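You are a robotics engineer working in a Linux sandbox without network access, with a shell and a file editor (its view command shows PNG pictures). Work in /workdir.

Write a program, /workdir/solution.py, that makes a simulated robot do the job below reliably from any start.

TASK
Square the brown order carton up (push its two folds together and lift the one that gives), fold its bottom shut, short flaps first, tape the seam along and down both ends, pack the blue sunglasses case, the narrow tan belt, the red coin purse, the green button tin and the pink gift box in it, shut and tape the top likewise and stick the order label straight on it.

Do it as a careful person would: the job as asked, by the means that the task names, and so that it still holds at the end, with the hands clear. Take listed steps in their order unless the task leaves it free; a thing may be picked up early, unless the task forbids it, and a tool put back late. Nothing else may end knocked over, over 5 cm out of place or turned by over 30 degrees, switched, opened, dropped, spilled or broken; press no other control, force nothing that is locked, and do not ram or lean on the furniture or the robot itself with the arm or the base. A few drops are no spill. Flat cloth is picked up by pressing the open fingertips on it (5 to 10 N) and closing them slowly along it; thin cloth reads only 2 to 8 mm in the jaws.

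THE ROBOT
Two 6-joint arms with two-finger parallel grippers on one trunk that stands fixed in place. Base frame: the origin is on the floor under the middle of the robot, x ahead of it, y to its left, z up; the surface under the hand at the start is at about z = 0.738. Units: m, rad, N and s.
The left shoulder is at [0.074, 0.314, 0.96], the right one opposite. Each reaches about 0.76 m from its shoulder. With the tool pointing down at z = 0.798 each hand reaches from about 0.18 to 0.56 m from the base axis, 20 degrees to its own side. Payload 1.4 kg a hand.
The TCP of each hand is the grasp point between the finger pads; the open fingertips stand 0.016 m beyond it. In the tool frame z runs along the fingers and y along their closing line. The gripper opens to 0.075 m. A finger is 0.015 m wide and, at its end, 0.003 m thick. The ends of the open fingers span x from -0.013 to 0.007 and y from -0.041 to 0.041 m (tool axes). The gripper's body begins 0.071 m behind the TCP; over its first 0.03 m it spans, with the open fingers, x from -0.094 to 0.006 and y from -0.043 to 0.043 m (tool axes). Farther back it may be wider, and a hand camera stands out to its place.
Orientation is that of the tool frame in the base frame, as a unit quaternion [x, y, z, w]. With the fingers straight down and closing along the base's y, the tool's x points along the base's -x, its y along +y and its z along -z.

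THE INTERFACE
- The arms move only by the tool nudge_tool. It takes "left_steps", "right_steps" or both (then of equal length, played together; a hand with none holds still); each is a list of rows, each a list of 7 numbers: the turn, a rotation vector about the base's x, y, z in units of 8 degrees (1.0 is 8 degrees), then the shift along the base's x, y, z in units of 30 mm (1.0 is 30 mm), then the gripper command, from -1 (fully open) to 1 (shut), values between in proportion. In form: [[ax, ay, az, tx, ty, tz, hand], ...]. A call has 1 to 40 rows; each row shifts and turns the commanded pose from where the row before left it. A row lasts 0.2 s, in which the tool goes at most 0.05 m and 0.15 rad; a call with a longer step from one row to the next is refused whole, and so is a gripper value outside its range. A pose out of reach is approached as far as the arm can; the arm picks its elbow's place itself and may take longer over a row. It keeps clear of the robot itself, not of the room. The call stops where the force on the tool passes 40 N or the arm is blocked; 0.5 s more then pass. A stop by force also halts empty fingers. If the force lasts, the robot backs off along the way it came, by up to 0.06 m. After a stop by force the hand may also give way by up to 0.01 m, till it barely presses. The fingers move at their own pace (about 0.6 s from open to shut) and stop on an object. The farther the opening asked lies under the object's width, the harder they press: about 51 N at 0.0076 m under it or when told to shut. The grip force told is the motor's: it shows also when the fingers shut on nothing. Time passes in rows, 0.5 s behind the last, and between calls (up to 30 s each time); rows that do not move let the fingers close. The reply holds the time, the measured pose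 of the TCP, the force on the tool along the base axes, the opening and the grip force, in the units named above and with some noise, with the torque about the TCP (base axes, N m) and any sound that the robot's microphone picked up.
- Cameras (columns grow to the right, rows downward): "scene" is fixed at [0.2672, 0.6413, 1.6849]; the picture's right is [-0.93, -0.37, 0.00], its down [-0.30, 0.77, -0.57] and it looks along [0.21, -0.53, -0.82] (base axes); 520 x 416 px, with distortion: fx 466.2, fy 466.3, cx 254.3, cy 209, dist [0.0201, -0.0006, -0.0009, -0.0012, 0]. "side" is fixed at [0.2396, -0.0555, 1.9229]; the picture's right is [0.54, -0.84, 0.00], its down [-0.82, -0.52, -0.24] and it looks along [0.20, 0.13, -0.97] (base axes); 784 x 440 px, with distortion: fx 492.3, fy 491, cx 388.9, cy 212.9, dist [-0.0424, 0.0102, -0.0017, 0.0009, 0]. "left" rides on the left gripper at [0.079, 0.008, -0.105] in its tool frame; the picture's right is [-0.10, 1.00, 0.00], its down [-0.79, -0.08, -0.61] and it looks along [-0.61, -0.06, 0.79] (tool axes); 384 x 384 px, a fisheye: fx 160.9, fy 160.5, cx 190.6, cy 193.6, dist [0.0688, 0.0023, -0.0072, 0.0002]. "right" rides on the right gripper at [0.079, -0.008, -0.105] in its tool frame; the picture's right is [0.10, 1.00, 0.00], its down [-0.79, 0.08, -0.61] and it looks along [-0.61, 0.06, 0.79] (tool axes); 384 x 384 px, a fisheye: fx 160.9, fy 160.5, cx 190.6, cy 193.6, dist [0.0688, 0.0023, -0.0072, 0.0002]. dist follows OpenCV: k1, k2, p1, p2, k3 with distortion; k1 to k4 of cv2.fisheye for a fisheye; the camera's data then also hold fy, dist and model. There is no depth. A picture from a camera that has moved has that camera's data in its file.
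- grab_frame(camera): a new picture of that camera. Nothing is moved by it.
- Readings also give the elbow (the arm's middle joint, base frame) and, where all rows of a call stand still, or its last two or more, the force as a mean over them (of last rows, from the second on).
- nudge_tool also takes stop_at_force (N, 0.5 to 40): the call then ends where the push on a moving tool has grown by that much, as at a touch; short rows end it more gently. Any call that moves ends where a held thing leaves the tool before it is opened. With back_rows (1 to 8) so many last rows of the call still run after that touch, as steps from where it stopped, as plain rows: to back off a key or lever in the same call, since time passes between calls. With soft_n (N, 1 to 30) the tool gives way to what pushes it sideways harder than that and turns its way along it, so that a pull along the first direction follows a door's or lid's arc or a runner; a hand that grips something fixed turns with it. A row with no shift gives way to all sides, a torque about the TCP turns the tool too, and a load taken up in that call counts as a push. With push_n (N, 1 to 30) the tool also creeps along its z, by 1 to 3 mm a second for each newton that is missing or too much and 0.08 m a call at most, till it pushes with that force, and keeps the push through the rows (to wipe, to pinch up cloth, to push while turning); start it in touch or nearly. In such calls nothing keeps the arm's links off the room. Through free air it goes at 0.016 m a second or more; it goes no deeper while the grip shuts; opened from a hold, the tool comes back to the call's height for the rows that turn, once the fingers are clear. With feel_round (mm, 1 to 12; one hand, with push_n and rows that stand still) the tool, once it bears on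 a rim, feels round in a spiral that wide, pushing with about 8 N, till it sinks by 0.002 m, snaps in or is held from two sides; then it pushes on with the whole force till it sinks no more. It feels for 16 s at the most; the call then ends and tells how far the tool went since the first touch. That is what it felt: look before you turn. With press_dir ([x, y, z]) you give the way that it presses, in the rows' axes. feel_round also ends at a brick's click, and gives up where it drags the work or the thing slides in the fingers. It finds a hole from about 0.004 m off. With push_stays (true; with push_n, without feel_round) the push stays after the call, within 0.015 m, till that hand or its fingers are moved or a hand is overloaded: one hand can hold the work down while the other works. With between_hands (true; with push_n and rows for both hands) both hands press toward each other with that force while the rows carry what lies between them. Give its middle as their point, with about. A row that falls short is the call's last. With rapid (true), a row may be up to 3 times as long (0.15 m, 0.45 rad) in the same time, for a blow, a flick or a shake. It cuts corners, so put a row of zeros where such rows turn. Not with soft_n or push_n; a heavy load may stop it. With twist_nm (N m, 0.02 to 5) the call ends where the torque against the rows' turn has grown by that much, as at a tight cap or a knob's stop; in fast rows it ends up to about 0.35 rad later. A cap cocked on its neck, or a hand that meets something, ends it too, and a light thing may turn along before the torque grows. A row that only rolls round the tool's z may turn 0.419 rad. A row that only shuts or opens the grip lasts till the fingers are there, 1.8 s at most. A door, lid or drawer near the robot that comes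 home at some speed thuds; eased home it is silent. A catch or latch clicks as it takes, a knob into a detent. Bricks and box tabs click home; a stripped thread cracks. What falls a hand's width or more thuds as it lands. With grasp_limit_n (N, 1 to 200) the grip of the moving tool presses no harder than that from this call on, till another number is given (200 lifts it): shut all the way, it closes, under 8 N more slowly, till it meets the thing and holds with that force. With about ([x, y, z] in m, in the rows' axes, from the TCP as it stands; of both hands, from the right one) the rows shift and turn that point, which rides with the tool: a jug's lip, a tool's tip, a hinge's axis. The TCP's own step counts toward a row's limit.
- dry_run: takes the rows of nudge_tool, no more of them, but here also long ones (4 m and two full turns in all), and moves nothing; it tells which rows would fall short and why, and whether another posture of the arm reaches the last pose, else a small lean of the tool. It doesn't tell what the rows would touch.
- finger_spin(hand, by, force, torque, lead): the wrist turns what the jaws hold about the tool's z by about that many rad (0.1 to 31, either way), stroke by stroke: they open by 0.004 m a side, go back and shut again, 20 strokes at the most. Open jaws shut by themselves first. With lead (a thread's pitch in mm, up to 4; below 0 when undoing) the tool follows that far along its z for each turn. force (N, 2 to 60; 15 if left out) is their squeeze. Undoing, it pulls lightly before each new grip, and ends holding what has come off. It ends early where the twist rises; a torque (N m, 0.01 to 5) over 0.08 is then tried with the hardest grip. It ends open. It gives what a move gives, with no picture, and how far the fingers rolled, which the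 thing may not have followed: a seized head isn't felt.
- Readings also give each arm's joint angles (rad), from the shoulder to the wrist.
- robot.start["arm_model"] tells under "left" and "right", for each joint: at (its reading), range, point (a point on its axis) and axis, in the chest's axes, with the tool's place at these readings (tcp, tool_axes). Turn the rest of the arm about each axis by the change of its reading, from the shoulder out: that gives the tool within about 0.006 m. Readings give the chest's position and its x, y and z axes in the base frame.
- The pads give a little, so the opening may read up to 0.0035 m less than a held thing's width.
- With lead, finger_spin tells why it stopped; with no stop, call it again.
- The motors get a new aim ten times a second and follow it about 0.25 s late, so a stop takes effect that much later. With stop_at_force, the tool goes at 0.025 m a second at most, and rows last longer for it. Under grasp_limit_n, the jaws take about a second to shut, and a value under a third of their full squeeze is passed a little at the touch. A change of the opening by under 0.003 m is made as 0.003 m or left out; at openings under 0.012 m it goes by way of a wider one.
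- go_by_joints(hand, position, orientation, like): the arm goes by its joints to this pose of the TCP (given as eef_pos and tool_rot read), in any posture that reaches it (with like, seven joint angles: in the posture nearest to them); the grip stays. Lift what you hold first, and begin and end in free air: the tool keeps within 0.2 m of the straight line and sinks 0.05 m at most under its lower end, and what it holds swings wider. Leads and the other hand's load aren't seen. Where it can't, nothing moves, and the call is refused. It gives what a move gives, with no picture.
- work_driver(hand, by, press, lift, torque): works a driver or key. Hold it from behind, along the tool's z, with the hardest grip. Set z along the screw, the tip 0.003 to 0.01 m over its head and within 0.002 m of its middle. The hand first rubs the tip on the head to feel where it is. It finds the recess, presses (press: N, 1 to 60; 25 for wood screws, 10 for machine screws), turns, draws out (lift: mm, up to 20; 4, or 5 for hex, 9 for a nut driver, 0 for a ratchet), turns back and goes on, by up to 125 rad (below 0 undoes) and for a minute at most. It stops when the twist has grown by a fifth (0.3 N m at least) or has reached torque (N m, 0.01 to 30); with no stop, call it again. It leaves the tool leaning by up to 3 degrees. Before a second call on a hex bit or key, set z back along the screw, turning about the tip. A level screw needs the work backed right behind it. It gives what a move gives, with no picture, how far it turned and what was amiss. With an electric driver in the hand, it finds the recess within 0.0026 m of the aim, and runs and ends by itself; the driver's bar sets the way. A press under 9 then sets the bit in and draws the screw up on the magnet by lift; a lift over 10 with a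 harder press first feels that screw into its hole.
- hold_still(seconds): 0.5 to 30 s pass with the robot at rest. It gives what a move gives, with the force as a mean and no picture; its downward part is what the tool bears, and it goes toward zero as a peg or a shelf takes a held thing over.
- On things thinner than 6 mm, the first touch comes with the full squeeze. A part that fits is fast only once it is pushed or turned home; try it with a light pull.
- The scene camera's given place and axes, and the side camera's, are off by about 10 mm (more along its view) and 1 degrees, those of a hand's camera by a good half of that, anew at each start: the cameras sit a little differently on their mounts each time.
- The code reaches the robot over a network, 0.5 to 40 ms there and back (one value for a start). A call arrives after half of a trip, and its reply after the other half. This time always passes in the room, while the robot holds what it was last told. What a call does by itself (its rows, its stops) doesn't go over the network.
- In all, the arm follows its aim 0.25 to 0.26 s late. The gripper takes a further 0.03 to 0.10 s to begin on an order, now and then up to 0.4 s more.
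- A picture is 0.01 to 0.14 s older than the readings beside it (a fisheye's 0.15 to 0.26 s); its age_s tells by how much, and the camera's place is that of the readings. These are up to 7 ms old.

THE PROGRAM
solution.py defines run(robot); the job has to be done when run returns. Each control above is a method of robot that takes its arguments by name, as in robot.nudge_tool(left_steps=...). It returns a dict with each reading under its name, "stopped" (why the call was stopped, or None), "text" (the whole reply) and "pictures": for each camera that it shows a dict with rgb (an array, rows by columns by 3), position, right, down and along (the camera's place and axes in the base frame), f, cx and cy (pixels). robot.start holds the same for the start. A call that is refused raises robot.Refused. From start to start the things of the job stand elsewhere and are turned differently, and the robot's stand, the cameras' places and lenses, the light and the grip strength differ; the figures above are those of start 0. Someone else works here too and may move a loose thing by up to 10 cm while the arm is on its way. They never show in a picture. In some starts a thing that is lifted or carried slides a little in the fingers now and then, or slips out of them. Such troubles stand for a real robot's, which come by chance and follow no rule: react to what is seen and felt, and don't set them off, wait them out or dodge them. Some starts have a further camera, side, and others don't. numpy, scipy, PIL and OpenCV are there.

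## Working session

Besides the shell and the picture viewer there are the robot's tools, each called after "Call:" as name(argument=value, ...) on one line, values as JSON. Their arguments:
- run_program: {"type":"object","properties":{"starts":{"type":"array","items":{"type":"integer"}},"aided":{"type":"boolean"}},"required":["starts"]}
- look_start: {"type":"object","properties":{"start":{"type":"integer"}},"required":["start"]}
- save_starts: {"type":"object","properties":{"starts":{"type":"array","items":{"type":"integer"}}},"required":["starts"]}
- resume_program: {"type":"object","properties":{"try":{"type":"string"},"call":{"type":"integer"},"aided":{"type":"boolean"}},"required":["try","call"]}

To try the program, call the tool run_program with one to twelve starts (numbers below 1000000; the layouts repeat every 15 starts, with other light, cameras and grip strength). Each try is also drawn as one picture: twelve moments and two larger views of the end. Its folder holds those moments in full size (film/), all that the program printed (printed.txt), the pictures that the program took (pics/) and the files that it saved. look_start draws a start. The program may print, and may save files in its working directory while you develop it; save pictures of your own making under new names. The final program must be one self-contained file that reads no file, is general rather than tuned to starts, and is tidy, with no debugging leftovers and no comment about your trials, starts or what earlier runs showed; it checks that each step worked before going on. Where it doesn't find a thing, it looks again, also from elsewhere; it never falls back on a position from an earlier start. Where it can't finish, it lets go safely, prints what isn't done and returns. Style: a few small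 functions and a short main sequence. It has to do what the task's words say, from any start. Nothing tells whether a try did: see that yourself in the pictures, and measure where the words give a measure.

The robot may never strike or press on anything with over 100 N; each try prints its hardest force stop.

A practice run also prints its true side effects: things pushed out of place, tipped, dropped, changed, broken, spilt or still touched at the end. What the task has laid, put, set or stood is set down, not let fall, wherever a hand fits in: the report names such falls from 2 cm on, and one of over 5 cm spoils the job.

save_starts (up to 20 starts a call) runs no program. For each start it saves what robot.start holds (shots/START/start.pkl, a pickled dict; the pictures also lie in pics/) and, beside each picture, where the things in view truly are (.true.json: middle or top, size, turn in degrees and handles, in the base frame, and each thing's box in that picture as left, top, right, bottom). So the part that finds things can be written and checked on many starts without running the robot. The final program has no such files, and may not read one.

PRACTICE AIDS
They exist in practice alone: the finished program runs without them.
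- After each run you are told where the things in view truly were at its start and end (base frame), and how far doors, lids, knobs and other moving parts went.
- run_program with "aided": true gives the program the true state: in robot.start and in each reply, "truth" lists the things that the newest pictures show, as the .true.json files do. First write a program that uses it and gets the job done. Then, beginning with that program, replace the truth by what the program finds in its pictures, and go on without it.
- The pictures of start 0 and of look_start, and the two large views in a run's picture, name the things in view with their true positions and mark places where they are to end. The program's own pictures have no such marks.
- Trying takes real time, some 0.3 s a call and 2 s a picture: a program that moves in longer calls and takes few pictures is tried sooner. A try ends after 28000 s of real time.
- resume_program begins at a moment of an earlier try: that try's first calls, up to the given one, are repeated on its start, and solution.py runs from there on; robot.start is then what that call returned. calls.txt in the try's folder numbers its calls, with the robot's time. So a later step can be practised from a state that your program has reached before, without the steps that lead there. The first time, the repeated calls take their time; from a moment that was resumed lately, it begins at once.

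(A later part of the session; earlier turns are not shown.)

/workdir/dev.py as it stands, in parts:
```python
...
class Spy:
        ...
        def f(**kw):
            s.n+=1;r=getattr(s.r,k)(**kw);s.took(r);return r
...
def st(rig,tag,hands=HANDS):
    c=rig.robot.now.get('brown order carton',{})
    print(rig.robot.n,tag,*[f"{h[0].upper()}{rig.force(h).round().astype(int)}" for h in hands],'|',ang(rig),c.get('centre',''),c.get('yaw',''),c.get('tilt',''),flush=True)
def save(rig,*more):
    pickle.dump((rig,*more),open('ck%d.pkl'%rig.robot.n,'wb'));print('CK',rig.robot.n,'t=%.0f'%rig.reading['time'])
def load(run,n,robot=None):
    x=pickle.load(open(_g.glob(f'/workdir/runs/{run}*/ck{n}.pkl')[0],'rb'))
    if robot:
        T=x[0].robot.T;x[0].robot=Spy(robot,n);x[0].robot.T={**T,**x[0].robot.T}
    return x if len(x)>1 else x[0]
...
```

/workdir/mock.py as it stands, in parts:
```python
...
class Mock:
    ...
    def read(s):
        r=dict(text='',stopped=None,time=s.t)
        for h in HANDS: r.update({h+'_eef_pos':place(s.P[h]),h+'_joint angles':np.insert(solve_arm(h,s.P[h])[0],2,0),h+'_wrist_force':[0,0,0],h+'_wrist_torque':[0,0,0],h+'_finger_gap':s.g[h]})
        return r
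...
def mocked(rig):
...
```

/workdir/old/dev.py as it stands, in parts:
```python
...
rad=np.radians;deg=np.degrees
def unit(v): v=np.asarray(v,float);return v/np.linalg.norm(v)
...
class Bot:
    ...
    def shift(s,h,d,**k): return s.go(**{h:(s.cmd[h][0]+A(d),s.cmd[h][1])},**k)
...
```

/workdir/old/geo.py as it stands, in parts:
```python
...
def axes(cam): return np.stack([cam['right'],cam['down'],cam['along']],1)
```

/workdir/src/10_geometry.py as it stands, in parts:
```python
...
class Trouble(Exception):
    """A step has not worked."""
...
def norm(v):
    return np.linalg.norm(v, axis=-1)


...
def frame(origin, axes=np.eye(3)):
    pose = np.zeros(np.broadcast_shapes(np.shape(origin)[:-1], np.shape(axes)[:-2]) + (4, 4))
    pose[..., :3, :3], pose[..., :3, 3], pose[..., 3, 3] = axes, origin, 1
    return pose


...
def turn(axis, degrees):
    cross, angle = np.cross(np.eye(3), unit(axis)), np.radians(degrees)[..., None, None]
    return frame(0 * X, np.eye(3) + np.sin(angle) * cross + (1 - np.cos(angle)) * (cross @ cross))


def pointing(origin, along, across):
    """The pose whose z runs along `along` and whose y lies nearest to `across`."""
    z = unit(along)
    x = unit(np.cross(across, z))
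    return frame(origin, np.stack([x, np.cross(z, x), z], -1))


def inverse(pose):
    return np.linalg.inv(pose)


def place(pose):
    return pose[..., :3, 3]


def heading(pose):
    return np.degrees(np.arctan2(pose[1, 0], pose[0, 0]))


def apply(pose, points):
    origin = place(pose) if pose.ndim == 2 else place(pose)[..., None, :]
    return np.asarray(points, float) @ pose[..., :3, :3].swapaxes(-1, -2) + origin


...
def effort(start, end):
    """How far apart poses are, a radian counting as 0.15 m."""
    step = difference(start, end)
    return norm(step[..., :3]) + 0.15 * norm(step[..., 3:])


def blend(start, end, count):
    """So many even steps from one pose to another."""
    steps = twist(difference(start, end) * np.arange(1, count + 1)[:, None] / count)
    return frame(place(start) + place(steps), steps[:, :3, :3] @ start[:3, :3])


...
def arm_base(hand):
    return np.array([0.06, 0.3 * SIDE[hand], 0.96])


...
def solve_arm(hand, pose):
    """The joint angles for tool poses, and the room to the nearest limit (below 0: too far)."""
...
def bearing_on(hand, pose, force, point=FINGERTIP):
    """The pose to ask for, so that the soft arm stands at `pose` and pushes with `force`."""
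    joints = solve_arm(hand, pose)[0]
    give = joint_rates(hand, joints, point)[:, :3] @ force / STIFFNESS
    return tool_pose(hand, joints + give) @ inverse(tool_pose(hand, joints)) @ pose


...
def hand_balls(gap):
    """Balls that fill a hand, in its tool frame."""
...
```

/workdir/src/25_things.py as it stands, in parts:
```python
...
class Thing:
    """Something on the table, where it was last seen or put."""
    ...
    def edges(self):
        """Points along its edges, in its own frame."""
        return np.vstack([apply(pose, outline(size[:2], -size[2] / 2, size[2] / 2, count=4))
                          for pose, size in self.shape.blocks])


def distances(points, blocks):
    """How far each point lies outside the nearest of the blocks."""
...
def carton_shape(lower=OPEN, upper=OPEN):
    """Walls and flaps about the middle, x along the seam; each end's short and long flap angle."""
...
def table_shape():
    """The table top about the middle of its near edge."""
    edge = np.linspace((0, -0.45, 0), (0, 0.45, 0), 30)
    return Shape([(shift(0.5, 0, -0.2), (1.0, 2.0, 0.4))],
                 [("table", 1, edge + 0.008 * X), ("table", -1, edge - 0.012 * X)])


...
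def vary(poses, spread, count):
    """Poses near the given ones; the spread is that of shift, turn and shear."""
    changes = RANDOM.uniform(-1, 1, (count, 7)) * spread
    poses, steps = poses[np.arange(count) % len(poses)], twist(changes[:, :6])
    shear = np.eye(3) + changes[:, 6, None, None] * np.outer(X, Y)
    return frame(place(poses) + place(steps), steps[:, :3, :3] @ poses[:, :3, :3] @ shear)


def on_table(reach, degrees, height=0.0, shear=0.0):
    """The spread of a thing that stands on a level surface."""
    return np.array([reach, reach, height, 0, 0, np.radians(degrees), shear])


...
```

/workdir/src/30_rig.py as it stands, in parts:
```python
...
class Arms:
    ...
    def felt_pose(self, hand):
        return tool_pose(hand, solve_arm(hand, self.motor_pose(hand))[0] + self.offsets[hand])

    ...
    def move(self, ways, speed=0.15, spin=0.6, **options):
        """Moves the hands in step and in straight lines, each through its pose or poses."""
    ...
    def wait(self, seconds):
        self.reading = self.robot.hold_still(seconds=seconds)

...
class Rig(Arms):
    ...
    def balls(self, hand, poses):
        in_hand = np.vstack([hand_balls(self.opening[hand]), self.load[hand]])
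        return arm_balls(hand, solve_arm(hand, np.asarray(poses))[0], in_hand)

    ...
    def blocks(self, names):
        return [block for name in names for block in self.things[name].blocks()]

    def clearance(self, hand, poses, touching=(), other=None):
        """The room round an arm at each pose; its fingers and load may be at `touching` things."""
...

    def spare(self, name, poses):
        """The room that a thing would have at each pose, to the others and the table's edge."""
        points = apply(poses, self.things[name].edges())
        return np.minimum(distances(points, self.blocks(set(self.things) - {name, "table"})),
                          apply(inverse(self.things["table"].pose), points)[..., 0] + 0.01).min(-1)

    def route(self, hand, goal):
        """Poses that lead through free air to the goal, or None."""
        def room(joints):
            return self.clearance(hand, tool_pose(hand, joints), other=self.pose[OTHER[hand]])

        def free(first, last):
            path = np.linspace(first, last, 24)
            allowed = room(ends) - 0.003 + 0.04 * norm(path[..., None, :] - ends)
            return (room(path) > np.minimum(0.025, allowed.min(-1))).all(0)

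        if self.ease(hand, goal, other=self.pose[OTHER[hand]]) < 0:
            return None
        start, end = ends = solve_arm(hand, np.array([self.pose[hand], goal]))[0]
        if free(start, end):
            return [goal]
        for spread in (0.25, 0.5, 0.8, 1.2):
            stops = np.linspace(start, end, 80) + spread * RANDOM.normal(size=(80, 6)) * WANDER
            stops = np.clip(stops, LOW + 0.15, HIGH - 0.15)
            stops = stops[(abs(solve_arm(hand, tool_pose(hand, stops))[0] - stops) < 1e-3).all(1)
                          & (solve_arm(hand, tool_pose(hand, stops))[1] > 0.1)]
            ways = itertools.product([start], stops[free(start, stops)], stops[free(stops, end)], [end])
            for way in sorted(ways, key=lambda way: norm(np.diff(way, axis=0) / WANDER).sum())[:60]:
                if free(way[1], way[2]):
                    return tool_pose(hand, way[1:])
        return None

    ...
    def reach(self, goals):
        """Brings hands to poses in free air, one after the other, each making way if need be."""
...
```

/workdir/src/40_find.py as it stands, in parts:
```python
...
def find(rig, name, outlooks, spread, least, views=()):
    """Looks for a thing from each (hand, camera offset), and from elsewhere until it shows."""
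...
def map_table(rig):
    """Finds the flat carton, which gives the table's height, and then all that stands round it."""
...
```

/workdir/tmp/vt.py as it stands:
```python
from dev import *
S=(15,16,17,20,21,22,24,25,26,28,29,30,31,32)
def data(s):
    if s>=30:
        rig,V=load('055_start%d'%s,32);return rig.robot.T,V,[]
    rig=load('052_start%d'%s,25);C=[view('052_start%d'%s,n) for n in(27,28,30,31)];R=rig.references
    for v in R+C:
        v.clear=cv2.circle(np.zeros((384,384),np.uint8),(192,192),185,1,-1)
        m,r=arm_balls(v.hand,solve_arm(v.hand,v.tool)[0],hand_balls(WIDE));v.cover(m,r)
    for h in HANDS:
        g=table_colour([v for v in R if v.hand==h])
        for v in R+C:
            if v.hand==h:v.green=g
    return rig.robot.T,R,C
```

View /workdir/tmp/a.png

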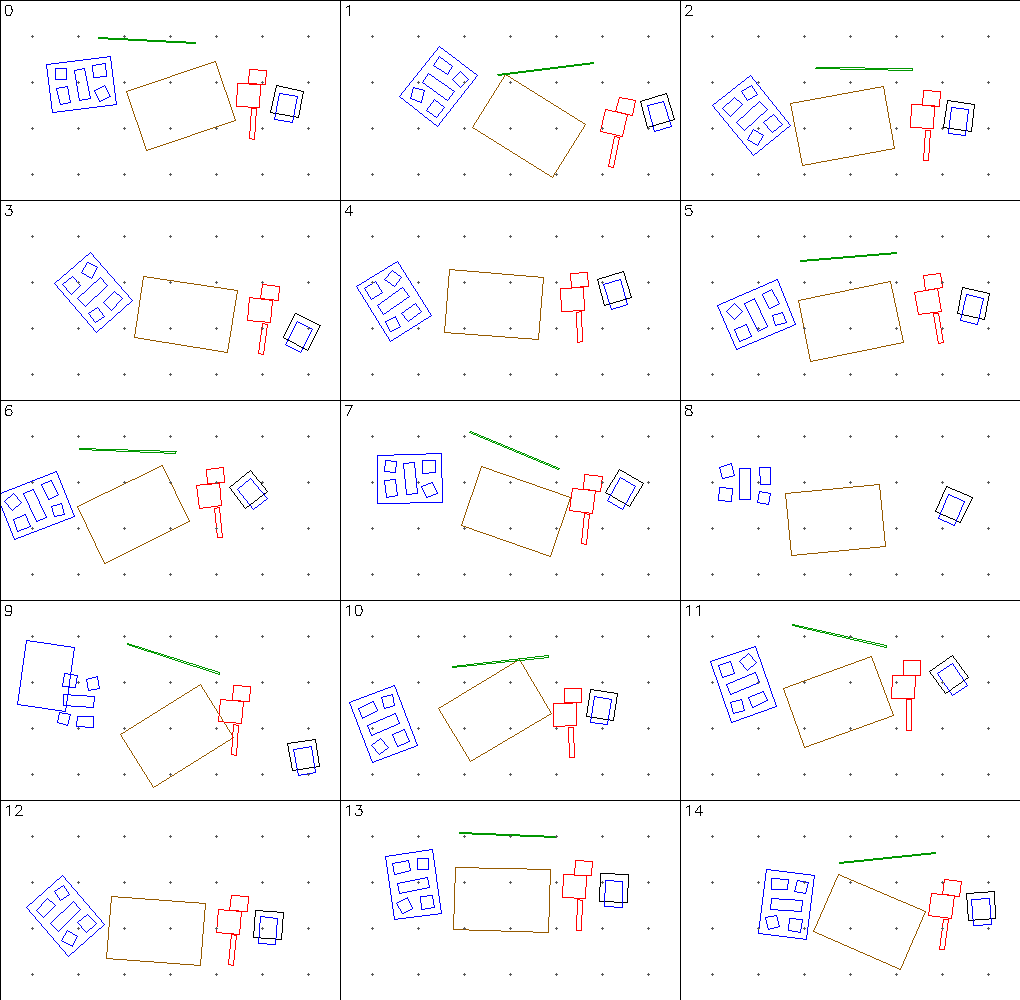

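```bash
cd /workdir && cat > src/50_carton.py <<'E'
# ---------------------------------------------------------------- squaring and turning the carton

DOWN = pointing(0 * X, -Z, Y)
WORKPLACE, SEAM_HEADING = (0.42, 0.04), 150
CARTON_OUTLOOKS = [(LEFT, (-0.12, 0.24, 0.24)), (RIGHT, (-0.12, -0.24, 0.24))]
# While the carton opens: its angle, the squeeze, the left fold's travel, both hands' lean and
# the left fingertips' height.
OPENING_UP = [(20, 7, 0, 35, -5, 0.001), (35, 6, 0, 35, -8, 0.001), (50, 5, 0, 35, -10, 0.001),
              (65, 5, 0, 35, -10, 0.003), (78, 4, 0.03, 40, -10, 0.008),
              (90, 4, 0.065, 45, -8, 0.012), (105, 3, 0.11, 55, -3, 0.014),
              (120, 3, 0.15, 60, -3, 0.014), (130, 3, 0.175, 60, -3, 0.014)]


def fingertips(hand, base, point, lean, force=(0, 0, 0)):
    """The tool pose with the fingertips at a point of `base`, pushing with a force in its axes."""
    pose = base @ frame(point) @ lean @ DOWN @ inverse(FINGERTIP)
    return bearing_on(hand, pose, base[:3, :3] @ force)


def both(pose_for, *values):
    return {hand: pose_for(hand, *values) for hand in HANDS}


def span(rig):
    """How far apart the fingertips of the two hands are."""
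    left, right = (place(rig.felt_pose(hand) @ FINGERTIP) for hand in HANDS)
    return norm(left - right)


def resting(rig, poses):
    """The carton's poses, raised or lowered till it stands on the table."""
    lowest = apply(poses, rig.things["carton"].edges())[..., 2].min(-1)
    return shift(z=place(rig.things["table"].pose)[2] - lowest) @ poses


def free_place(rig, wish, degrees=0):
    """The pose for the carton that is nearest to the wish and has room round it."""
    poses = vary(resting(rig, wish)[None], on_table(0.15, degrees), 2000)
    lack = np.maximum(0, 0.045 - rig.spare("carton", poses))
    return poses[np.argmin(effort(resting(rig, wish), poses) + 8 * lack)]


def find_carton(rig, shear=0.0):
    return find(rig, "carton", CARTON_OUTLOOKS, on_table(0.11, 25, shear=shear), 0.8)


def at_flat(hand, flat, y, z, lean, push=0.0, press=0.0):
    """Shut fingertips at the flat carton, leaning outward; `push` is toward the other hand."""
    return fingertips(hand, flat, (0, y, z), turn(X, -lean * SIDE[hand]) @ turn(Y, -8),
                      (0, -push * SIDE[hand], -press))


def slide_flat(rig):
    """Slides the flat carton under both hands to where its folds are easy to get at."""
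    def on_top(hand, flat, height, press=0):
        return at_flat(hand, flat, 0.16 * SIDE[hand], height, 0, 0, press)

    goal = free_place(rig, shift(*WORKPLACE), 8)
    rig.opening = dict.fromkeys(HANDS, 0)
    for _ in range(4):
        flat = find_carton(rig)
        if effort(flat, goal) < 0.025:
            return flat
        rig.reach(both(on_top, flat, 0.07))
        rig.move(both(on_top, flat, 0.025))
        for pose in (flat, goal):
            rig.move(both(on_top, pose, 0.01, 7), 0.07, 0.3)
        rig.move(both(on_top, goal, 0.07))
        rig.things["carton"].pose = goal
    raise Trouble("the flat carton does not slide")


def open_up(rig, flat):
    """Pushes the folds together, lifts the right one and carries it past square, as it springs."""
    fold = (LENGTH + WIDTH) / 2

    def squeeze(beyond, height, push=0, lift=0.0):
        return {LEFT: at_flat(LEFT, flat, fold + beyond, height, 35, push, push and 3 + push / 8),
                RIGHT: at_flat(RIGHT, flat, -fold - beyond, height + lift, -5, push)}

    rig.reach(squeeze(0.015, 0.08))
    rig.move(squeeze(0.015, 0.002), 0.1)
    rig.move(squeeze(0.001, 0.001, 2), 0.04)
    rig.move(squeeze(0.001, 0.001, 5), 0.04)
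    for push in (6, *range(12, 31, 3)):
        rig.move(squeeze(0.001, 0, push, 0.03), 0.06)
        if span(rig) < 2 * fold - 0.008:
            break
    for angle, push, travel, left_lean, right_lean, height in OPENING_UP:
        _, far, high = LENGTH * Y + apply(turn(X, angle), WIDTH * Y)
        _, push, press = push * unit((0, far, high))
        left = fold - travel
        rig.move({LEFT: at_flat(LEFT, flat, left + 0.002, height, left_lean, push),
                  RIGHT: at_flat(RIGHT, flat, left - far - CARD, high - CARD, right_lean, push, press)},
                 0.06)
    rig.wait(25)
    rig.move({RIGHT: shift(0, -0.06, 0.072) @ rig.pose[RIGHT]}, 0.012)
    rig.move({hand: shift(0, 0.04 * SIDE[hand], 0.03) @ rig.pose[hand] for hand in HANDS})
    lying = pointing((0, left - LENGTH / 2 - CARD, WIDTH / 2 + CARD), -X, -Z)
    rig.things["carton"] = Thing(carton_shape(), flat @ lying)


def tip_over(rig, first, last):
    """Squeezes the carton's ends between open hands and rolls it a quarter turn about its seam.

    From 0 to 90 degrees its top goes away from the robot, from 90 to 0 toward it.
    """
    def at_end(hand, pose, beyond, push=0):
        side, axle = SIDE[hand], pose @ hold @ turn(Y, 25)
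        slant = np.degrees(np.arcsin(0.24 / max(0.64, -axle[2, 0])))
        tool = (axle @ shift(0, side * (LENGTH / 2 + CARD + beyond)) @ turn(Z, side * slant)
                @ pointing(0 * X, -side * Y, -side * Z) @ shift(-0.007, 0, -0.016))
        return bearing_on(hand, tool, -side * push * axle[:3, 1])

    start = rig.things["carton"].pose
    own = inverse(frame(place(start)) @ turn(Z, heading(start) - 90) @ turn(Y, first)) @ start
    x, y, _ = place(free_place(rig, shift(*WORKPLACE) @ pointing(0 * X, X, Z)))
    facing = shift(x, y) @ turn(Z, np.degrees(np.arctan2(y, x)))
    poses = resting(rig, facing @ turn(Y, np.linspace(first, last, 7)) @ own)
    low, high = place(resting(rig, turn(Y, [0, 90]) @ own) - rig.things["table"].pose)[:, 2]
    hold = inverse(own) @ shift(high - 0.137, 0, 0.104 - low)
    rig.opening = dict.fromkeys(HANDS, 0.06)
    rig.reach(both(at_end, shift(z=0.04) @ start, 0.04))
    rig.move(both(at_end, start, 0.02))
    rig.move(both(at_end, start, 0, 6), 0.04)
    for pose in shift(z=0.02) @ [start, *poses]:
        rig.move(both(at_end, pose, 0, 6), 0.1)
    rig.move(both(at_end, shift(z=0.002) @ poses[-1], 0, 6), 0.04)
    rig.move(both(at_end, shift(z=0.002) @ poses[-1], 0.03), 0.04)
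    rig.move(both(at_end, shift(z=0.04) @ poses[-1], 0.04))
    rig.things["carton"].pose = poses[-1]


def steer(rig, goal):
    """Takes two opposite corners between open fingers and slides the standing carton to a pose."""
    def at_corner(hand, pose, beyond):
        facing = np.clip((heading(pose) - 90) / 2 + (20 if hand == LEFT else 35), 20, 70)
        end = pose @ turn(Z, 90 - 90 * SIDE[hand]) @ shift(LENGTH / 2 + CARD, -WIDTH / 2 - CARD)
        between = mix(np.radians(facing), Y, -X) * rig.opening[hand] / 2 + 0.03 * Z
        return fingertips(hand, end @ frame(between) @ turn(Z, 180 - facing),
                          (-0.008 - beyond, 0, 0), turn(Y, -50))

    start = rig.things["carton"].pose
    rig.opening = dict.fromkeys(HANDS, 0.055)
    rig.reach(both(at_corner, start, 0.06))
    rig.move(both(at_corner, start, 0.002), 0.06)
    rig.move({hand: [at_corner(hand, pose, 0.002) for pose in blend(start, goal, 10)]
              for hand in HANDS}, 0.05)
    rig.move(both(at_corner, goal, 0.06), 0.08)
    rig.things["carton"].pose = goal


E
cat > seq.py <<'E'
from dev import *
import dev
def part1(rig):
    flat=slide_flat(rig);st(rig,'slid');save(rig)
    rig.trace=getattr(rig,'want',0);open_up(rig,flat);rig.trace=0;st(rig,'opened');find_carton(rig,.3);st(rig,'seen');save(rig)
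    tip_over(rig,0,90);find_carton(rig,.2);st(rig,'stood');save(rig)
    steer(rig,free_place(rig,shift(*WORKPLACE)@turn(Z,150)));find_carton(rig,.2);st(rig,'steered');save(rig)
E
cat > tmp/mk.py <<'E'
"""mock rigs for the layouts with survey data"""
from vt import *
import dev
for s in S[int(sys.argv[1])::2]:
    if s>=30: continue
    T,R,C=data(s);rig,V=load('055_start30',32);rig.things={};rig.__dict__.pop('gauge');rig.__dict__.pop('pairs')
    dev.survey=lambda r:R;dev.spot=dev._spot;map_table(rig);pickle.dump(rig,open(f'tmp/rig{s}.pkl','wb'))
    print(s,{k:(*place(t.pose)[:2].round(2).tolist(),round(heading(t.pose))) for k,t in rig.things.items()})
E
(./py tmp/mk.py 0 > tmp/o0 & ./py tmp/mk.py 1 > tmp/o1; wait; cat tmp/o0 tmp/o1 | sort | cut -c1-200)
cat > tmp/t.py <<'E'
from mock import *
import seq,dev
seq.save=seq.st=lambda *a:0
for s in (15,16,17,20,21,22,24,25,26,28,29):
    rig=mocked(pickle.load(open(f'tmp/rig{s}.pkl','rb')));print('==',s);t=time.time()
    try:
        seq.part1(rig);print(place(rig.things['carton'].pose))
        c=rig.things['carton'];c.shape=carton_shape(OPEN,SHUT);steer(rig,free_place(rig,shift(*WORKPLACE)@turn(Z,97)));find_carton(rig)
        tip_over(rig,90,0);find_carton(rig);tip_over(rig,90,0);c.pose=c.pose@turn(X,180);c.shape=carton_shape(SHUT,OPEN);find_carton(rig)
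        steer(rig,free_place(rig,shift(*WORKPLACE)@turn(Z,150)))
    except Trouble as e: print('TROUBLE',e,[f.name for f in __import__('traceback').extract_tb(e.__traceback__)])
    print('t %.0f cpu %.0f'%(rig.robot.t,time.time()-t))
E
./py tmp/t.py 2>&1 | cut -c1-170 | head -90
```

```text
15 {'carton': (0.51, -0.05, 18), 'table': (0.33, 0.0, -2), 'board': (0.78, 0.1, -4), 'tape gun': (0.5, -0.35, -1), 'label': (0.49, -0.51, -11), 'tray': (0.61, 0.38, 3)}
16 {'carton': (0.41, -0.09, -31), 'table': (0.24, 0.0, -6), 'board': (0.66, -0.16, 7), 'tape gun': (0.37, -0.45, -12), 'label': (0.45, -0.65, 16), 'tray': (0.58, 0.3, 51)}
17 {'carton': (0.41, 0.03, 11), 'table': (0.22, 0.0, -2), 'board': (0.66, -0.06, -1), 'tape gun': (0.4, -0.32, 0), 'label': (0.42, -0.48, -7), 'tray': (0.46, 0.42, -51)}
20 {'carton': (0.42, -0.01, 10), 'table': (0.26, 0.0, 3), 'board': (0.71, 0.01, 5), 'tape gun': (0.45, -0.36, 12), 'label': (0.46, -0.54, -14), 'tray': (0.46, 0.4, 20)}
21 {'carton': (0.47, 0.18, 29), 'table': (0.3, 0.0, 8), 'board': (0.73, 0.18, -2), 'tape gun': (0.52, -0.16, 10), 'label': (0.57, -0.33, 39), 'tray': (0.49, 0.6, 22)}
22 {'carton': (0.47, -0.02, -18), 'table': (0.31, 0.0, -5), 'board': (0.74, -0.02, -23), 'tape gun': (0.48, -0.31, -3), 'label': (0.56, -0.48, -30), 'tray': (0.61, 0.44, 3)}
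24 {'carton': (0.47, 0.11, 33), 'table': (0.26, 0.0, -4), 'board': (0.71, -0.01, -18), 'tape gun': (0.42, -0.27, -2), 'label': (0.37, -0.44, 9), 'tray': (0.62, 0.54, 82)}
25 {'carton': (0.48, 0.05, 28), 'table': (0.23, 0.0, -1), 'board': (0.69, 0.04, 6), 'tape gun': (0.4, -0.26, 1), 'label': (0.46, -0.4, -9), 'tray': (0.44, 0.54, -71)}
26 {'carton': (0.51, 0.06, 22), 'table': (0.34, 0.0, 0), 'board': (0.79, 0.05, -13), 'tape gun': (0.53, -0.24, 0), 'label': (0.62, -0.44, 35), 'tray': (0.59, 0.47, -71)}
28 {'carton': (0.53, 0.03, -1), 'table': (0.36, 0.0, -2), 'board': (0.8, 0.01, -2), 'tape gun': (0.53, -0.29, -2), 'label': (0.55, -0.45, -1), 'tray': (0.61, 0.41, -84)}
29 {'carton': (0.42, -0.08, -23), 'table': (0.25, 0.0, -5), 'board': (0.71, -0.16, 6), 'tape gun': (0.45, -0.39, -3), 'label': (0.47, -0.57, 6), 'tray': (0.5, 0.28, 83)}
== 15
!! reach ['move', 'open_up', 'part1'] right 3 4 -0.01 [0.409 1.133 0.404 1.514 1.723 0.397]
!! reach ['move', 'open_up', 'part1'] right 2 3 -0.12 [0.419 1.192 0.24  1.627 1.738 0.405]
!! reach ['move', 'open_up', 'part1'] right 0 3 -0.11 [0.415 1.189 0.24  1.626 1.728 0.402]
!! reach ['move', 'open_up', 'part1'] right 0 4 -0.08 [0.399 1.182 0.24  1.617 1.69  0.388]
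!! reach ['move', 'open_up', 'part1'] right 1 2 -0.11 [0.177 0.963 0.398 1.648 1.616 0.17 ]
!! reach ['go', 'go_near', 'aim'] right 0 8 -0.08 [0.144 0.905 0.48  1.612 1.524 0.062]
!! reach ['move', 'tip_over', 'part1'] right 2 3 -0.06 [0.074 1.361 0.686 1.592 0.273 1.507]
!! reach ['move', 'tip_over', 'part1'] right 0 3 -0.05 [0.074 1.374 0.685 1.581 0.273 1.507]
!! reach ['move', 'tip_over', 'part1'] left 4 5 -0.04 [-0.196  1.232  1.077  1.573  0.331  1.253]
!! reach ['move', 'tip_over', 'part1'] right 4 5 -0.39 [0.003 1.615 0.264 1.929 0.31  1.33 ]
!! reach ['move', 'tip_over', 'part1'] left 1 2 -0.17 [-0.218  1.168  1.052  1.708  0.347  1.204]
!! reach ['move', 'tip_over', 'part1'] right 1 2 -0.52 [-0.017  1.558  0.24   2.059  0.323  1.28 ]
!! reach ['go', 'go_near', 'aim'] left 0 9 -0.12 [-0.22   1.104  1.094  1.66   0.374  1.158]
!! reach ['go', 'go_near', 'aim'] right 0 13 -0.46 [-0.014  1.486  0.309  1.996  0.359  1.23 ]
TROUBLE the left hand finds no free way ['<module>', 'part1', 'steer', 'reach', 'go']
t 101 cpu 2
== 16
!! reach ['move', 'tip_over', 'part1'] left 1 2 0.02 [-0.145  0.911  1.508  1.52   0.351  1.193]
!! reach ['move', 'tip_over', 'part1'] right 1 2 0.01 [-0.134  0.918  1.493  1.524  0.349  1.197]
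TROUBLE the left hand finds no free way ['<module>', 'part1', 'steer', 'reach', 'go']
t 101 cpu 3
== 17
!! reach ['move', 'tip_over', 'part1'] right 1 2 0.01 [-0.027  1.008  1.365  1.527  0.337  1.234]
TROUBLE the left hand finds no free way ['<module>', 'part1', 'steer', 'reach', 'go']
t 98 cpu 2
== 20
!! reach ['move', 'tip_over', 'part1'] right 1 2 -0.07 [-0.017  1.035  1.251  1.604  0.334  1.244]
!! reach ['go', 'go_near', 'aim'] right 0 13 -0.02 [-0.012  0.977  1.279  1.559  0.356  1.2  ]
TROUBLE the left hand finds no free way ['<module>', 'part1', 'steer', 'reach', 'go']
t 98 cpu 2
== 21
TROUBLE the right hand finds no free way ['<module>', 'part1', 'slide_flat', 'reach', 'go']
t 9 cpu 0
== 22
!! reach ['move', 'open_up', 'part1'] right 3 4 -0.13 [0.53  1.189 0.24  1.654 1.739 0.624]
!! reach ['move', 'open_up', 'part1'] right 2 3 -0.26 [0.538 1.17  0.24  1.686 1.752 0.63 ]
!! reach ['move', 'open_up', 'part1'] right 0 3 -0.25 [0.535 1.166 0.24  1.683 1.743 0.626]
!! reach ['move', 'open_up', 'part1'] right 0 4 -0.16 [0.521 1.158 0.24  1.668 1.71  0.613]
!! reach ['move', 'open_up', 'part1'] right 39 40 0.02 [0.388 0.873 0.637 1.517 1.655 0.48 ]
!! reach ['move', 'open_up', 'part1'] right 1 2 -0.07 [0.307 0.842 0.568 1.611 1.645 0.399]
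!! reach ['go', 'go_near', 'aim'] right 0 8 -0.03 [0.244 0.81  0.65  1.57  1.525 0.37 ]
!! reach ['move', 'tip_over', 'part1'] left 4 5 -0.03 [-0.165  1.176  1.13   1.567  0.328  1.262]
!! reach ['move', 'tip_over', 'part1'] right 4 5 -0.16 [-0.03   1.329  0.802  1.692  0.314  1.315]
!! reach ['move', 'tip_over', 'part1'] left 1 2 -0.17 [-0.187  1.117  1.096  1.708  0.344  1.212]
!! reach ['move', 'tip_over', 'part1'] right 1 2 -0.31 [-0.051  1.285  0.746  1.841  0.328  1.264]
!! reach ['go', 'go_near', 'aim'] left 0 10 -0.12 [-0.189  1.056  1.129  1.658  0.371  1.17 ]
!! reach ['go', 'go_near', 'aim'] right 0 13 -0.25 [-0.048  1.227  0.785  1.789  0.353  1.217]
TROUBLE the left hand finds no free way ['<module>', 'part1', 'steer', 'reach', 'go']
t 99 cpu 2
== 24
TROUBLE the right hand finds no free way ['<module>', 'part1', 'slide_flat', 'reach', 'go']
t 8 cpu 0
== 25
TROUBLE the right hand finds no free way ['<module>', 'part1', 'slide_flat', 'reach', 'go']
t 8 cpu 0
== 26
TROUBLE the right hand finds no free way ['<module>', 'part1', 'slide_flat', 'reach', 'go']
t 10 cpu 0
== 28
!! reach ['move', 'open_up', 'part1'] right 3 4 -0.29 [0.421 1.243 0.24  1.571 1.725 0.438]
!! reach ['move', 'open_up', 'part1'] right 3 4 -0.69 [0.481 1.212 0.24  1.613 1.731 0.5  ]
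!! reach ['move', 'open_up', 'part1'] right 2 3 -0.82 [0.49  1.194 0.24  1.641 1.745 0.507]
!! reach ['move', 'open_up', 'part1'] right 0 3 -0.81 [0.487 1.191 0.24  1.639 1.736 0.504]
!! reach ['move', 'open_up', 'part1'] right 0 4 -0.73 [0.473 1.184 0.24  1.626 1.7   0.491]
!! reach ['move', 'open_up', 'part1'] right 0 4 -0.56 [0.453 1.192 0.24  1.594 1.652 0.473]
!! reach ['move', 'open_up', 'part1'] right 0 3 -0.45 [0.454 1.224 0.24  1.563 1.653 0.473]
!! reach ['move', 'open_up', 'part1'] right 39 40 -0.48 [0.348 1.104 0.24  1.675 1.641 0.368]
!! reach ['move', 'open_up', 'part1'] right 1 2 -0.53 [0.273 1.045 0.24  1.729 1.632 0.294]
!! reach ['go', 'go_near', 'aim'] right 0 8 -0.15 [0.239 0.993 0.311 1.685 1.538 0.204]
!! reach ['move', 'tip_over', 'part1'] left 2 3 -0.06 [-0.078  1.271  0.823  1.596  0.281  1.456]
!! reach ['move', 'tip_over', 'part1'] right 2 3 -0.32 [0.041 1.553 0.24  1.852 0.273 1.502]
!! reach ['move', 'tip_over', 'part1'] left 0 3 -0.05 [-0.078  1.282  0.824  1.583  0.281  1.456]
!! reach ['move', 'tip_over', 'part1'] right 0 3 -0.3 [0.041 1.564 0.24  1.841 0.273 1.502]
!! reach ['move', 'tip_over', 'part1'] left 4 5 -0.27 [-0.15   1.414  0.631  1.806  0.322  1.286]
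!! reach ['move', 'tip_over', 'part1'] right 4 5 -0.43 [-0.028  1.599  0.24   1.968  0.31   1.332]
!! reach ['move', 'tip_over', 'part1'] left 1 2 -0.43 [-0.171  1.383  0.55   1.963  0.336  1.238]
!! reach ['move', 'tip_over', 'part1'] right 1 2 -0.54 [-0.047  1.532  0.24   2.081  0.323  1.283]
!! reach ['go', 'go_near', 'aim'] left 0 10 -0.37 [-0.171  1.318  0.602  1.904  0.363  1.188]
!! reach ['go', 'go_near', 'aim'] right 0 14 -0.49 [-0.045  1.475  0.284  2.025  0.358  1.234]
TROUBLE the left hand finds no free way ['<module>', 'part1', 'steer', 'reach', 'go']
t 90 cpu 2
== 29
TROUBLE the right hand finds no free way ['<module>', 'part1', 'tip_over', 'reach', 'go']
t 78 cpu 2
```

```bash
cd /workdir && python3 - <<'E'
p='src/50_carton.py';s=open(p).read()
a=s.index('def fingertips');b=s.index('def both')
s=s[:a]+'''def fingertips(hand, base, point, lean, force=0 * Z, face=Z):
    """The tool pose whose fingertips push on a face of `base` at a point, all in its axes.

    Where it would not reach otherwise, the hand leans toward its shoulder.
    """
    point, (force, face) = apply(base, point), [force, face] @ base[:3, :3].T
    reaching = turn(np.cross(point - arm_base(hand), Z), np.arange(0, 40, 0.5))
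    axes = (reaching @ base @ lean @ DOWN)[:, :3, :3]
    stand_off = abs(face @ axes) @ (0.01, 0.003, 0)
    poses = frame(point + np.outer(stand_off, face), axes) @ inverse(FINGERTIP)
    return bearing_on(hand, poses[np.minimum(solve_arm(hand, poses)[1], 0.15).argmax()], force)


'''+s[b:]
a=s.index('def free_place');b=s.index('def find_carton')
s=s[:a]+'''def free_place(rig, wish, degrees=0):
    """The pose for the carton that is nearest to the wish and has room round it."""
    wish, edges = resting(rig, wish), rig.things["carton"].edges()
    poses = vary(wish[None], on_table(0.12, degrees), 2000)
    others = rig.blocks(set(rig.things) - {"carton", "table"})
    crowded = 0.04 - distances(apply(poses, edges), others).min(1)
    overhang = -apply(inverse(rig.things["table"].pose) @ poses, 0.78 * edges)[..., 0].min(1)
    return poses[np.argmin(effort(wish, poses) + [4, 8] @ np.maximum(0, [crowded, overhang]))]


'''+s[b:]
s=s.replace("(0, y, z), turn(X, -lean","(0, y, z - 0.002), turn(X, -lean")
open(p,'w').write(s)
p='src/30_rig.py';s=open(p).read()
a=s.index('    def spare');b=s.index('    def route')
s=s[:a]+s[b:];open(p,'w').write(s)
E
cat > tmp/s.py <<'E'
from mock import *
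rig=mocked(pickle.load(open('tmp/rig17.pkl','rb')));rig.things={'table':Thing(table_shape(),shift(.2,0,.74)),'low':Thing(Shape([(shift(.5,y,.765),(.3,.2,.055)) for y in(-.35,.42)],[]),np.eye(4))}
rig.opening=dict.fromkeys(HANDS,.06)
for ph in (-15,-5,5,15,25):
  for sl,mx in((.24,.64),(.2,.5),(.28,.56)):
    o=[]
    for x,y in((.38,-.05),(.42,.04),(.47,-.05),(.47,.1)):
        a=np.linspace(0,90,7);K=shift(x,y,.74+.104+.035*np.sin(rad(a))+.07*np.sin(rad(2*a))+.02)@turn(Z,deg(np.arctan2(y,x)))@turn(Y,a+ph);K[0,2,3]-=.02
        e=[]
        for h in HANDS:
            s=SIDE[h];P=K@shift(0,s*.124)@turn(Z,s*deg(np.arcsin(sl/np.maximum(mx,-K[:,2,0]))))@pointing(0*X,-s*Y,-s*Z)@shift(-.007,0,-.016)
            e.append([solve_arm(h,P)[1].min(),rig.clearance(h,P).min()])
        o.append(np.min(e,0))
    print(ph,sl,*o)
E
./py tmp/s.py
cat > tmp/s2.py <<'E'
from mock import *
rig=mocked(pickle.load(open('tmp/rig17.pkl','rb')));T={'table':Thing(table_shape(),shift(.2,0,.74)),'low':Thing(Shape([(shift(.5,y,.765),(.3,.2,.055)) for y in(-.35,.42)],[]),np.eye(4))}
rig.opening=dict.fromkeys(HANDS,0);rig.things=T
N=6000
for h in HANDS:
    s=SIDE[h];v=RANDOM.uniform([0,-1,20,-110],[80,1,85,110],(N,4));v[:,1]=v[:,1].round(1)
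    for it in range(3):
        J=np.ones(N);Cl=np.ones(N)
        for x,y in((.40,-.05),(.40,.12),(.48,-.03),(.48,.12)):
          for hd in (85,120,152):
            for z in(.055,.137):
                C=shift(x,y,.74+z)@turn(Z,hd);T['carton']=Thing(Shape([(shift(),(.248,.178,.272))],[]),C)
                B=C@turn(Z,-90);R=B@turn(Z,-s*v[:,0]-abs(v[:,1])*(hd-120))@turn(Y,-v[:,2])@turn(Z,v[:,3])@DOWN
                P=frame(apply(B,[-.055,s*.131,.03]),R[:,:3,:3])@inverse(FINGERTIP)
                J=np.minimum(J,solve_arm(h,P)[1]);Cl=np.minimum(Cl,rig.clearance(h,P,['carton']))
                m=apply(P,hand_balls(0)[:,:3]);Cl=np.minimum(Cl,.02+(distances(m,T['carton'].blocks())-hand_balls(0)[:,3]-.12*np.minimum(.06,.013-hand_balls(0)[:,2])).min(1)*3)
        sc=np.minimum(np.minimum(J*.07,Cl),.02)-.004*abs(v[:,1]);b=np.argsort(-sc)[:30]
        if it<2: v=np.vstack([v[b],v[b][np.arange(N-30)%30]+RANDOM.normal(size=(N-30,4))*[6,.1,6,12]])
    for i in b[:30:5]:print(h,v[i].round(1),J[i].round(2),Cl[i].round(3))
E
time ./py tmp/s2.py
```

```text
-15 0.24 [-0.889  0.001] [-0.653 -0.017] [-0.461 -0.019] [-0.578 -0.006]
-15 0.2 [-0.907  0.001] [-0.67  -0.018] [-0.478 -0.019] [-0.592 -0.007]
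-15 0.28 [-0.992  0.004] [-0.749 -0.017] [-0.55 -0.01] [-0.658 -0.011]
-5 0.24 [-0.647 -0.   ] [-0.425 -0.   ] [-0.239 -0.   ] [-0.332  0.001]
-5 0.2 [-0.67 -0.  ] [-0.445 -0.001] [-0.258 -0.   ] [-0.35   0.001]
-5 0.28 [-0.771 -0.001] [-0.532  0.003] [-0.335 -0.001] [-0.428 -0.   ]
5 0.24 [-0.372 -0.007] [-0.174  0.017] [ 0.004 -0.007] [-0.059 -0.003]
5 0.2 [-0.398 -0.006] [-0.195  0.018] [-0.016 -0.006] [-0.08  -0.003]
5 0.28 [-0.508 -0.006] [-0.284  0.017] [-0.095 -0.006] [-0.167 -0.004]
15 0.24 [-0.07  -0.012] [0.098 0.017] [ 0.208 -0.012] [ 0.208 -0.004]
15 0.2 [-0.097 -0.011] [0.077 0.016] [ 0.166 -0.011] [ 0.167 -0.004]
15 0.28 [-0.206 -0.009] [-0.008  0.016] [ 0.168 -0.009] [ 0.121 -0.004]
25 0.24 [ 0.207 -0.015] [0.207 0.017] [ 0.184 -0.015] [-0.018 -0.01 ]
25 0.2 [ 0.166 -0.014] [0.166 0.016] [ 0.166 -0.014] [ 0.012 -0.008]
25 0.28 [ 0.122 -0.01 ] [0.249 0.015] [ 0.163 -0.01 ] [-0.051 -0.004]
left [87.4  0.6 34.1 98.6] 0.16 0.012
left [84.   0.6 32.8 95.8] 0.16 0.012
left [80.1 -0.9 34.7 99. ] 0.17 0.012
left [ 95.3   0.6  36.8 109.1] 0.15 0.013
left [85.1 -0.4 31.7 91.4] 0.14 0.009
left [79.6  0.7 31.1 92.5] 0.14 0.01
right [ 41.   -0.7  61.2 -50.3] 0.25 0.017
right [ 46.8  -0.8  61.  -47.3] 0.25 0.017
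right [ 37.9   0.6  61.  -53.3] 0.24 0.016
right [ 43.2  -0.7  64.  -55. ] 0.26 0.017
right [ 37.8   0.6  60.7 -57.5] 0.24 0.016
right [ 38.8  -0.6  62.7 -58. ] 0.24 0.016
real	0m29.593s
user	0m27.324s
sys	0m2.255s
```

```bash
cd /workdir && python3 - <<'E'
p='src/50_carton.py';s=open(p).read()
a=s.index('def tip_over')
s=s[:a]+'''def tip_over(rig, first, last):
    """Squeezes the carton's ends between open hands and rolls it a quarter turn about its seam.

    From 0 to 90 degrees its top goes away from the robot, from 90 to 0 toward it.
    """
    def at_end(hand, pose, phase, beyond=0.0, push=0):
        side, axle = SIDE[hand], pose @ hold @ turn(Y, phase)
        slant = np.degrees(np.arcsin(0.24 / max(0.64, -axle[2, 0])))
        tool = (axle @ shift(0, side * (LENGTH / 2 + CARD + beyond)) @ turn(Z, side * slant)
                @ pointing(0 * X, -side * Y, -side * Z) @ shift(-0.007, 0, -0.016))
        return bearing_on(hand, tool, -side * push * axle[:3, 1])

    start, (x, y, top) = rig.things["carton"].pose, place(rig.workplace)
    own = inverse(frame(place(start)) @ turn(Z, heading(start) - 90) @ turn(Y, first)) @ start
    facing = shift(x, y) @ turn(Z, np.degrees(np.arctan2(y, x)))
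    poses = resting(rig, facing @ turn(Y, np.linspace(first, last, 7)) @ own)
    low, high = place(resting(rig, turn(Y, [0, 90]) @ own))[:, 2] - top
    hold = inverse(own) @ shift(high - 0.137, 0, 0.11 - low)
    phase = max(range(0, 45, 3), key=lambda phase: min(
        solve_arm(hand, at_end(hand, pose, phase))[1] for hand in HANDS for pose in [start, *poses]))
    rig.opening = dict.fromkeys(HANDS, 0.06)
    rig.reach(both(at_end, shift(z=0.015) @ start, phase, 0.03))
    rig.move(both(at_end, start, phase, 0.015))
    rig.move(both(at_end, start, phase, 0, 6), 0.04)
    for pose in shift(z=0.018) @ [start, *poses]:
        rig.move(both(at_end, pose, phase, 0, 6), 0.1)
    for beyond, push in ((0, 6), (0.03, 0)):
        rig.move(both(at_end, shift(z=0.002) @ poses[-1], phase, beyond, push), 0.04)
    rig.things["carton"].pose = poses[-1]


def steer(rig, goal):
    """Pinches the standing carton's ends between shut hands and slides it to a pose."""
    def at_end(hand, pose, beyond=0.0, push=0):
        side = SIDE[hand]
        yaw, lean, roll = (-97, 34, 97) if hand == LEFT else (29, 61, -50)
        return fingertips(hand, pose, (side * (LENGTH / 2 + CARD + beyond), 0.055, 0.025),
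                          turn(Z, yaw - 0.65 * heading(pose)) @ turn(Y, -lean) @ turn(Z, roll),
                          -side * push * X, side * X)

    start = rig.things["carton"].pose
    rig.opening = dict.fromkeys(HANDS, 0)
    rig.reach(both(at_end, start, 0.03))
    rig.move(both(at_end, start, 0, 4), 0.04)
    rig.move({hand: [at_end(hand, pose, 0, 4) for pose in blend(start, goal, 10)] for hand in HANDS},
             0.04)
    rig.move(both(at_end, goal, 0.03), 0.04)
    rig.things["carton"].pose = goal


'''
s=s.replace("goal = free_place(rig, shift(*WORKPLACE), 8)","goal = rig.workplace = free_place(rig, shift(*WORKPLACE), 8)")
open(p,'w').write(s)
p='tmp/t.py';s=open(p).read()
s=s.replace("free_place(rig,shift(*WORKPLACE)@turn(Z,97))","resting(rig,rig.workplace@turn(Z,95))")
open(p,'w').write(s)
E
./py tmp/t.py 2>&1 | cut -c1-130 | head -70
```

```text
== 15
!! reach ['move', 'tip_over', 'part1'] left 4 5 0.01 [-0.084  1.126  1.304  1.525  0.357  1.321]
[0.446 0.043 0.871]
TROUBLE the left hand finds no free way ['<module>', 'tip_over', 'reach', 'go']
t 160 cpu 6
== 16
[0.419 0.039 0.886]
TROUBLE the right hand finds no free way ['<module>', 'tip_over', 'reach', 'go']
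t 140 cpu 5
== 17
TROUBLE the right hand finds no free way ['<module>', 'part1', 'tip_over', 'reach', 'go']
t 76 cpu 2
== 20
TROUBLE the right hand finds no free way ['<module>', 'part1', 'tip_over', 'reach', 'go']
t 77 cpu 2
== 21
!! reach ['move', 'tip_over', 'part1'] right 4 5 -0.17 [0.238 1.4   0.66  1.701 0.299 1.307]
!! reach ['go', 'go_near', 'aim'] right 0 20 -0.13 [0.231 1.327 0.708 1.67  0.343 1.243]
[0.422 0.069 0.882]
TROUBLE the right hand finds no free way ['<module>', 'tip_over', 'reach', 'go']
t 162 cpu 6
== 22
!! reach ['move', 'tip_over', 'part1'] right 4 5 0.02 [-0.019  1.134  1.212  1.517  0.325  1.309]
[0.43  0.027 0.884]
TROUBLE the right hand finds no free way ['<module>', 'tip_over', 'reach', 'go']
t 157 cpu 6
== 24
TROUBLE the right hand finds no free way ['<module>', 'part1', 'tip_over', 'reach', 'go']
t 78 cpu 1
== 25
[0.419 0.041 0.883]
TROUBLE the right hand finds no free way ['<module>', 'tip_over', 'reach', 'go']
t 155 cpu 5
== 26
!! reach ['move', 'tip_over', 'part1'] right 4 5 -0.0 [0.072 1.28  0.938 1.541 0.299 1.309]
[0.457 0.049 0.875]
TROUBLE the right hand finds no free way ['<module>', 'tip_over', 'reach', 'go']
t 155 cpu 6
== 28
!! reach ['move', 'tip_over', 'part1'] right 4 5 0.02 [-0.035  1.206  1.055  1.521  0.304  1.286]
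[0.475 0.028 0.884]
TROUBLE the right hand finds no free way ['<module>', 'tip_over', 'reach', 'go']
t 155 cpu 6
== 29
TROUBLE the right hand finds no free way ['<module>', 'part1', 'tip_over', 'reach', 'go']
t 79 cpu 1
```

```bash
cd /workdir && cat >> dev.py <<'E'
def why(s,h,P):
    q,m=solve_arm(h,P);M,R=s.balls(h,P);o=[]
    for k,b in [*[(k,t.blocks()) for k,t in s.things.items()],('body',BODY)]:
        d=distances(M,b)-R
        if k=='body': d[:7]=1
        if d.min()<.012:o.append('%s #%d %.0f'%(k,d.argmin(),1000*d.min()))
    return '%s room %.2f %s %s all %.0f'%(h,m,q.round(1) if m<.1 else '',o,1000*s.clearance(h,P,other=s.pose[OTHER[h]]))
_go=Rig.go
def _go2(s,h,goals):
    try: return _go(s,h,goals)
    except Trouble: print('  WHY goal',why(s,h,np.reshape(goals,(-1,4,4))[0]),'| from',why(s,h,s.pose[h]));raise
Rig.go=_go2
E
python3 - <<'E'
p='src/50_carton.py';s=open(p).read()
s=s.replace("""(78, 4, 0.03, 40, -10, 0.008),
              (90, 4, 0.065, 45, -8, 0.012), (105, 3, 0.11, 55, -3, 0.014),
              (120, 3, 0.15, 60, -3, 0.014), (130, 3, 0.175, 60, -3, 0.014)]""","""(78, 4, 0.015, 40, -10, 0.008),
              (90, 4, 0.035, 45, -8, 0.012), (105, 3, 0.06, 55, -3, 0.014),
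              (120, 3, 0.075, 60, -3, 0.014), (130, 3, 0.08, 60, -3, 0.014)]""")
open(p,'w').write(s)
E
./py tmp/t.py 2>&1 | cut -c1-170 | grep -v "^t \|^TROUB" | head -70
```

```text
== 15
[0.447 0.041 0.871]
  WHY goal left room -0.02 [-0.1  1.2  1.1  1.6  0.3  1.3] [] all 31 | from left room 0.56  [] all 74
== 16
[0.422 0.04  0.886]
  WHY goal right room -0.17 [-0.2  1.   1.5  1.7  0.5  1.1] [] all 26 | from right room 0.29  [] all 92
== 17
!! reach ['move', 'tip_over', 'part1'] right 4 5 0.01 [-0.059  1.15   1.239  1.521  0.34   1.314]
[0.42  0.044 0.873]
  WHY goal right room -0.02 [-0.1  1.2  1.   1.6  0.3  1.3] [] all 23 | from right room 0.52  [] all 68
== 20
!! reach ['move', 'open_up', 'part1'] right 1 2 0.0 [0.459 0.748 0.735 1.535 1.653 0.48 ]
!! reach ['move', 'tip_over', 'part1'] left 4 5 0.01 [-0.098  1.093  1.305  1.525  0.345  1.301]
[0.421 0.037 0.885]
  WHY goal right room -0.01 [-0.1  1.1  1.2  1.5  0.3  1. ] [] all 17 | from right room 0.56  [] all 86
== 21
!! reach ['move', 'tip_over', 'part1'] right 4 5 -0.3 [0.26  1.601 0.24  1.836 0.283 1.287]
!! reach ['go', '_go2', 'go_near'] right 0 19 -0.24 [0.247 1.505 0.309 1.772 0.33  1.256]
[0.412 0.067 0.882]
  WHY goal left room -0.11 [-0.5  1.   1.5  1.6  0.5  0.6] [] all 31 | from left room 0.19  [] all 67
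== 22
!! reach ['move', 'tip_over', 'part1'] right 4 5 -0.02 [0.028 1.147 1.185 1.56  0.334 1.333]
!! reach ['go', '_go2', 'go_near'] right 0 18 0.01 [0.027 1.093 1.205 1.522 0.364 1.282]
[0.431 0.032 0.884]
  WHY goal left room -0.08 [-0.2  1.1  1.4  1.6  0.4  1. ] [] all 31 | from left room 0.37  [] all 88
== 24
[0.423 0.037 0.877]
  WHY goal right room -0.04 [0.  1.2 1.  1.6 0.3 1.3] [] all 14 | from right room 0.23  [] all 69
== 25
!! reach ['move', 'tip_over', 'part1'] right 4 5 0.02 [0.01  1.114 1.264 1.521 0.337 1.326]
[0.419 0.043 0.883]
  WHY goal right room -0.06 [0.  1.2 1.  1.6 0.3 1.3] [] all 19 | from right room 0.50  [] all 68
== 26
!! reach ['move', 'tip_over', 'part1'] right 4 5 -0.08 [0.099 1.356 0.779 1.617 0.297 1.317]
!! reach ['go', '_go2', 'go_near'] right 0 17 -0.05 [0.099 1.291 0.792 1.584 0.299 1.288]
[0.457 0.038 0.875]
  WHY goal left room -0.04 [-0.3  1.1  1.3  1.6  0.4  0.9] [] all 31 | from left room 0.38  [] all 101
== 28
[0.477 0.034 0.884]
  WHY goal left room -0.00 [-0.2  1.2  1.   1.5  0.3  1.2] [] all 31 | from left room 0.16  [] all 69
== 29
[0.413 0.014 0.88 ]
  WHY goal right room -0.10 [-0.3  1.   1.5  1.6  0.5  1. ] [] all 13 | from right room 0.18  [] all 95
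```

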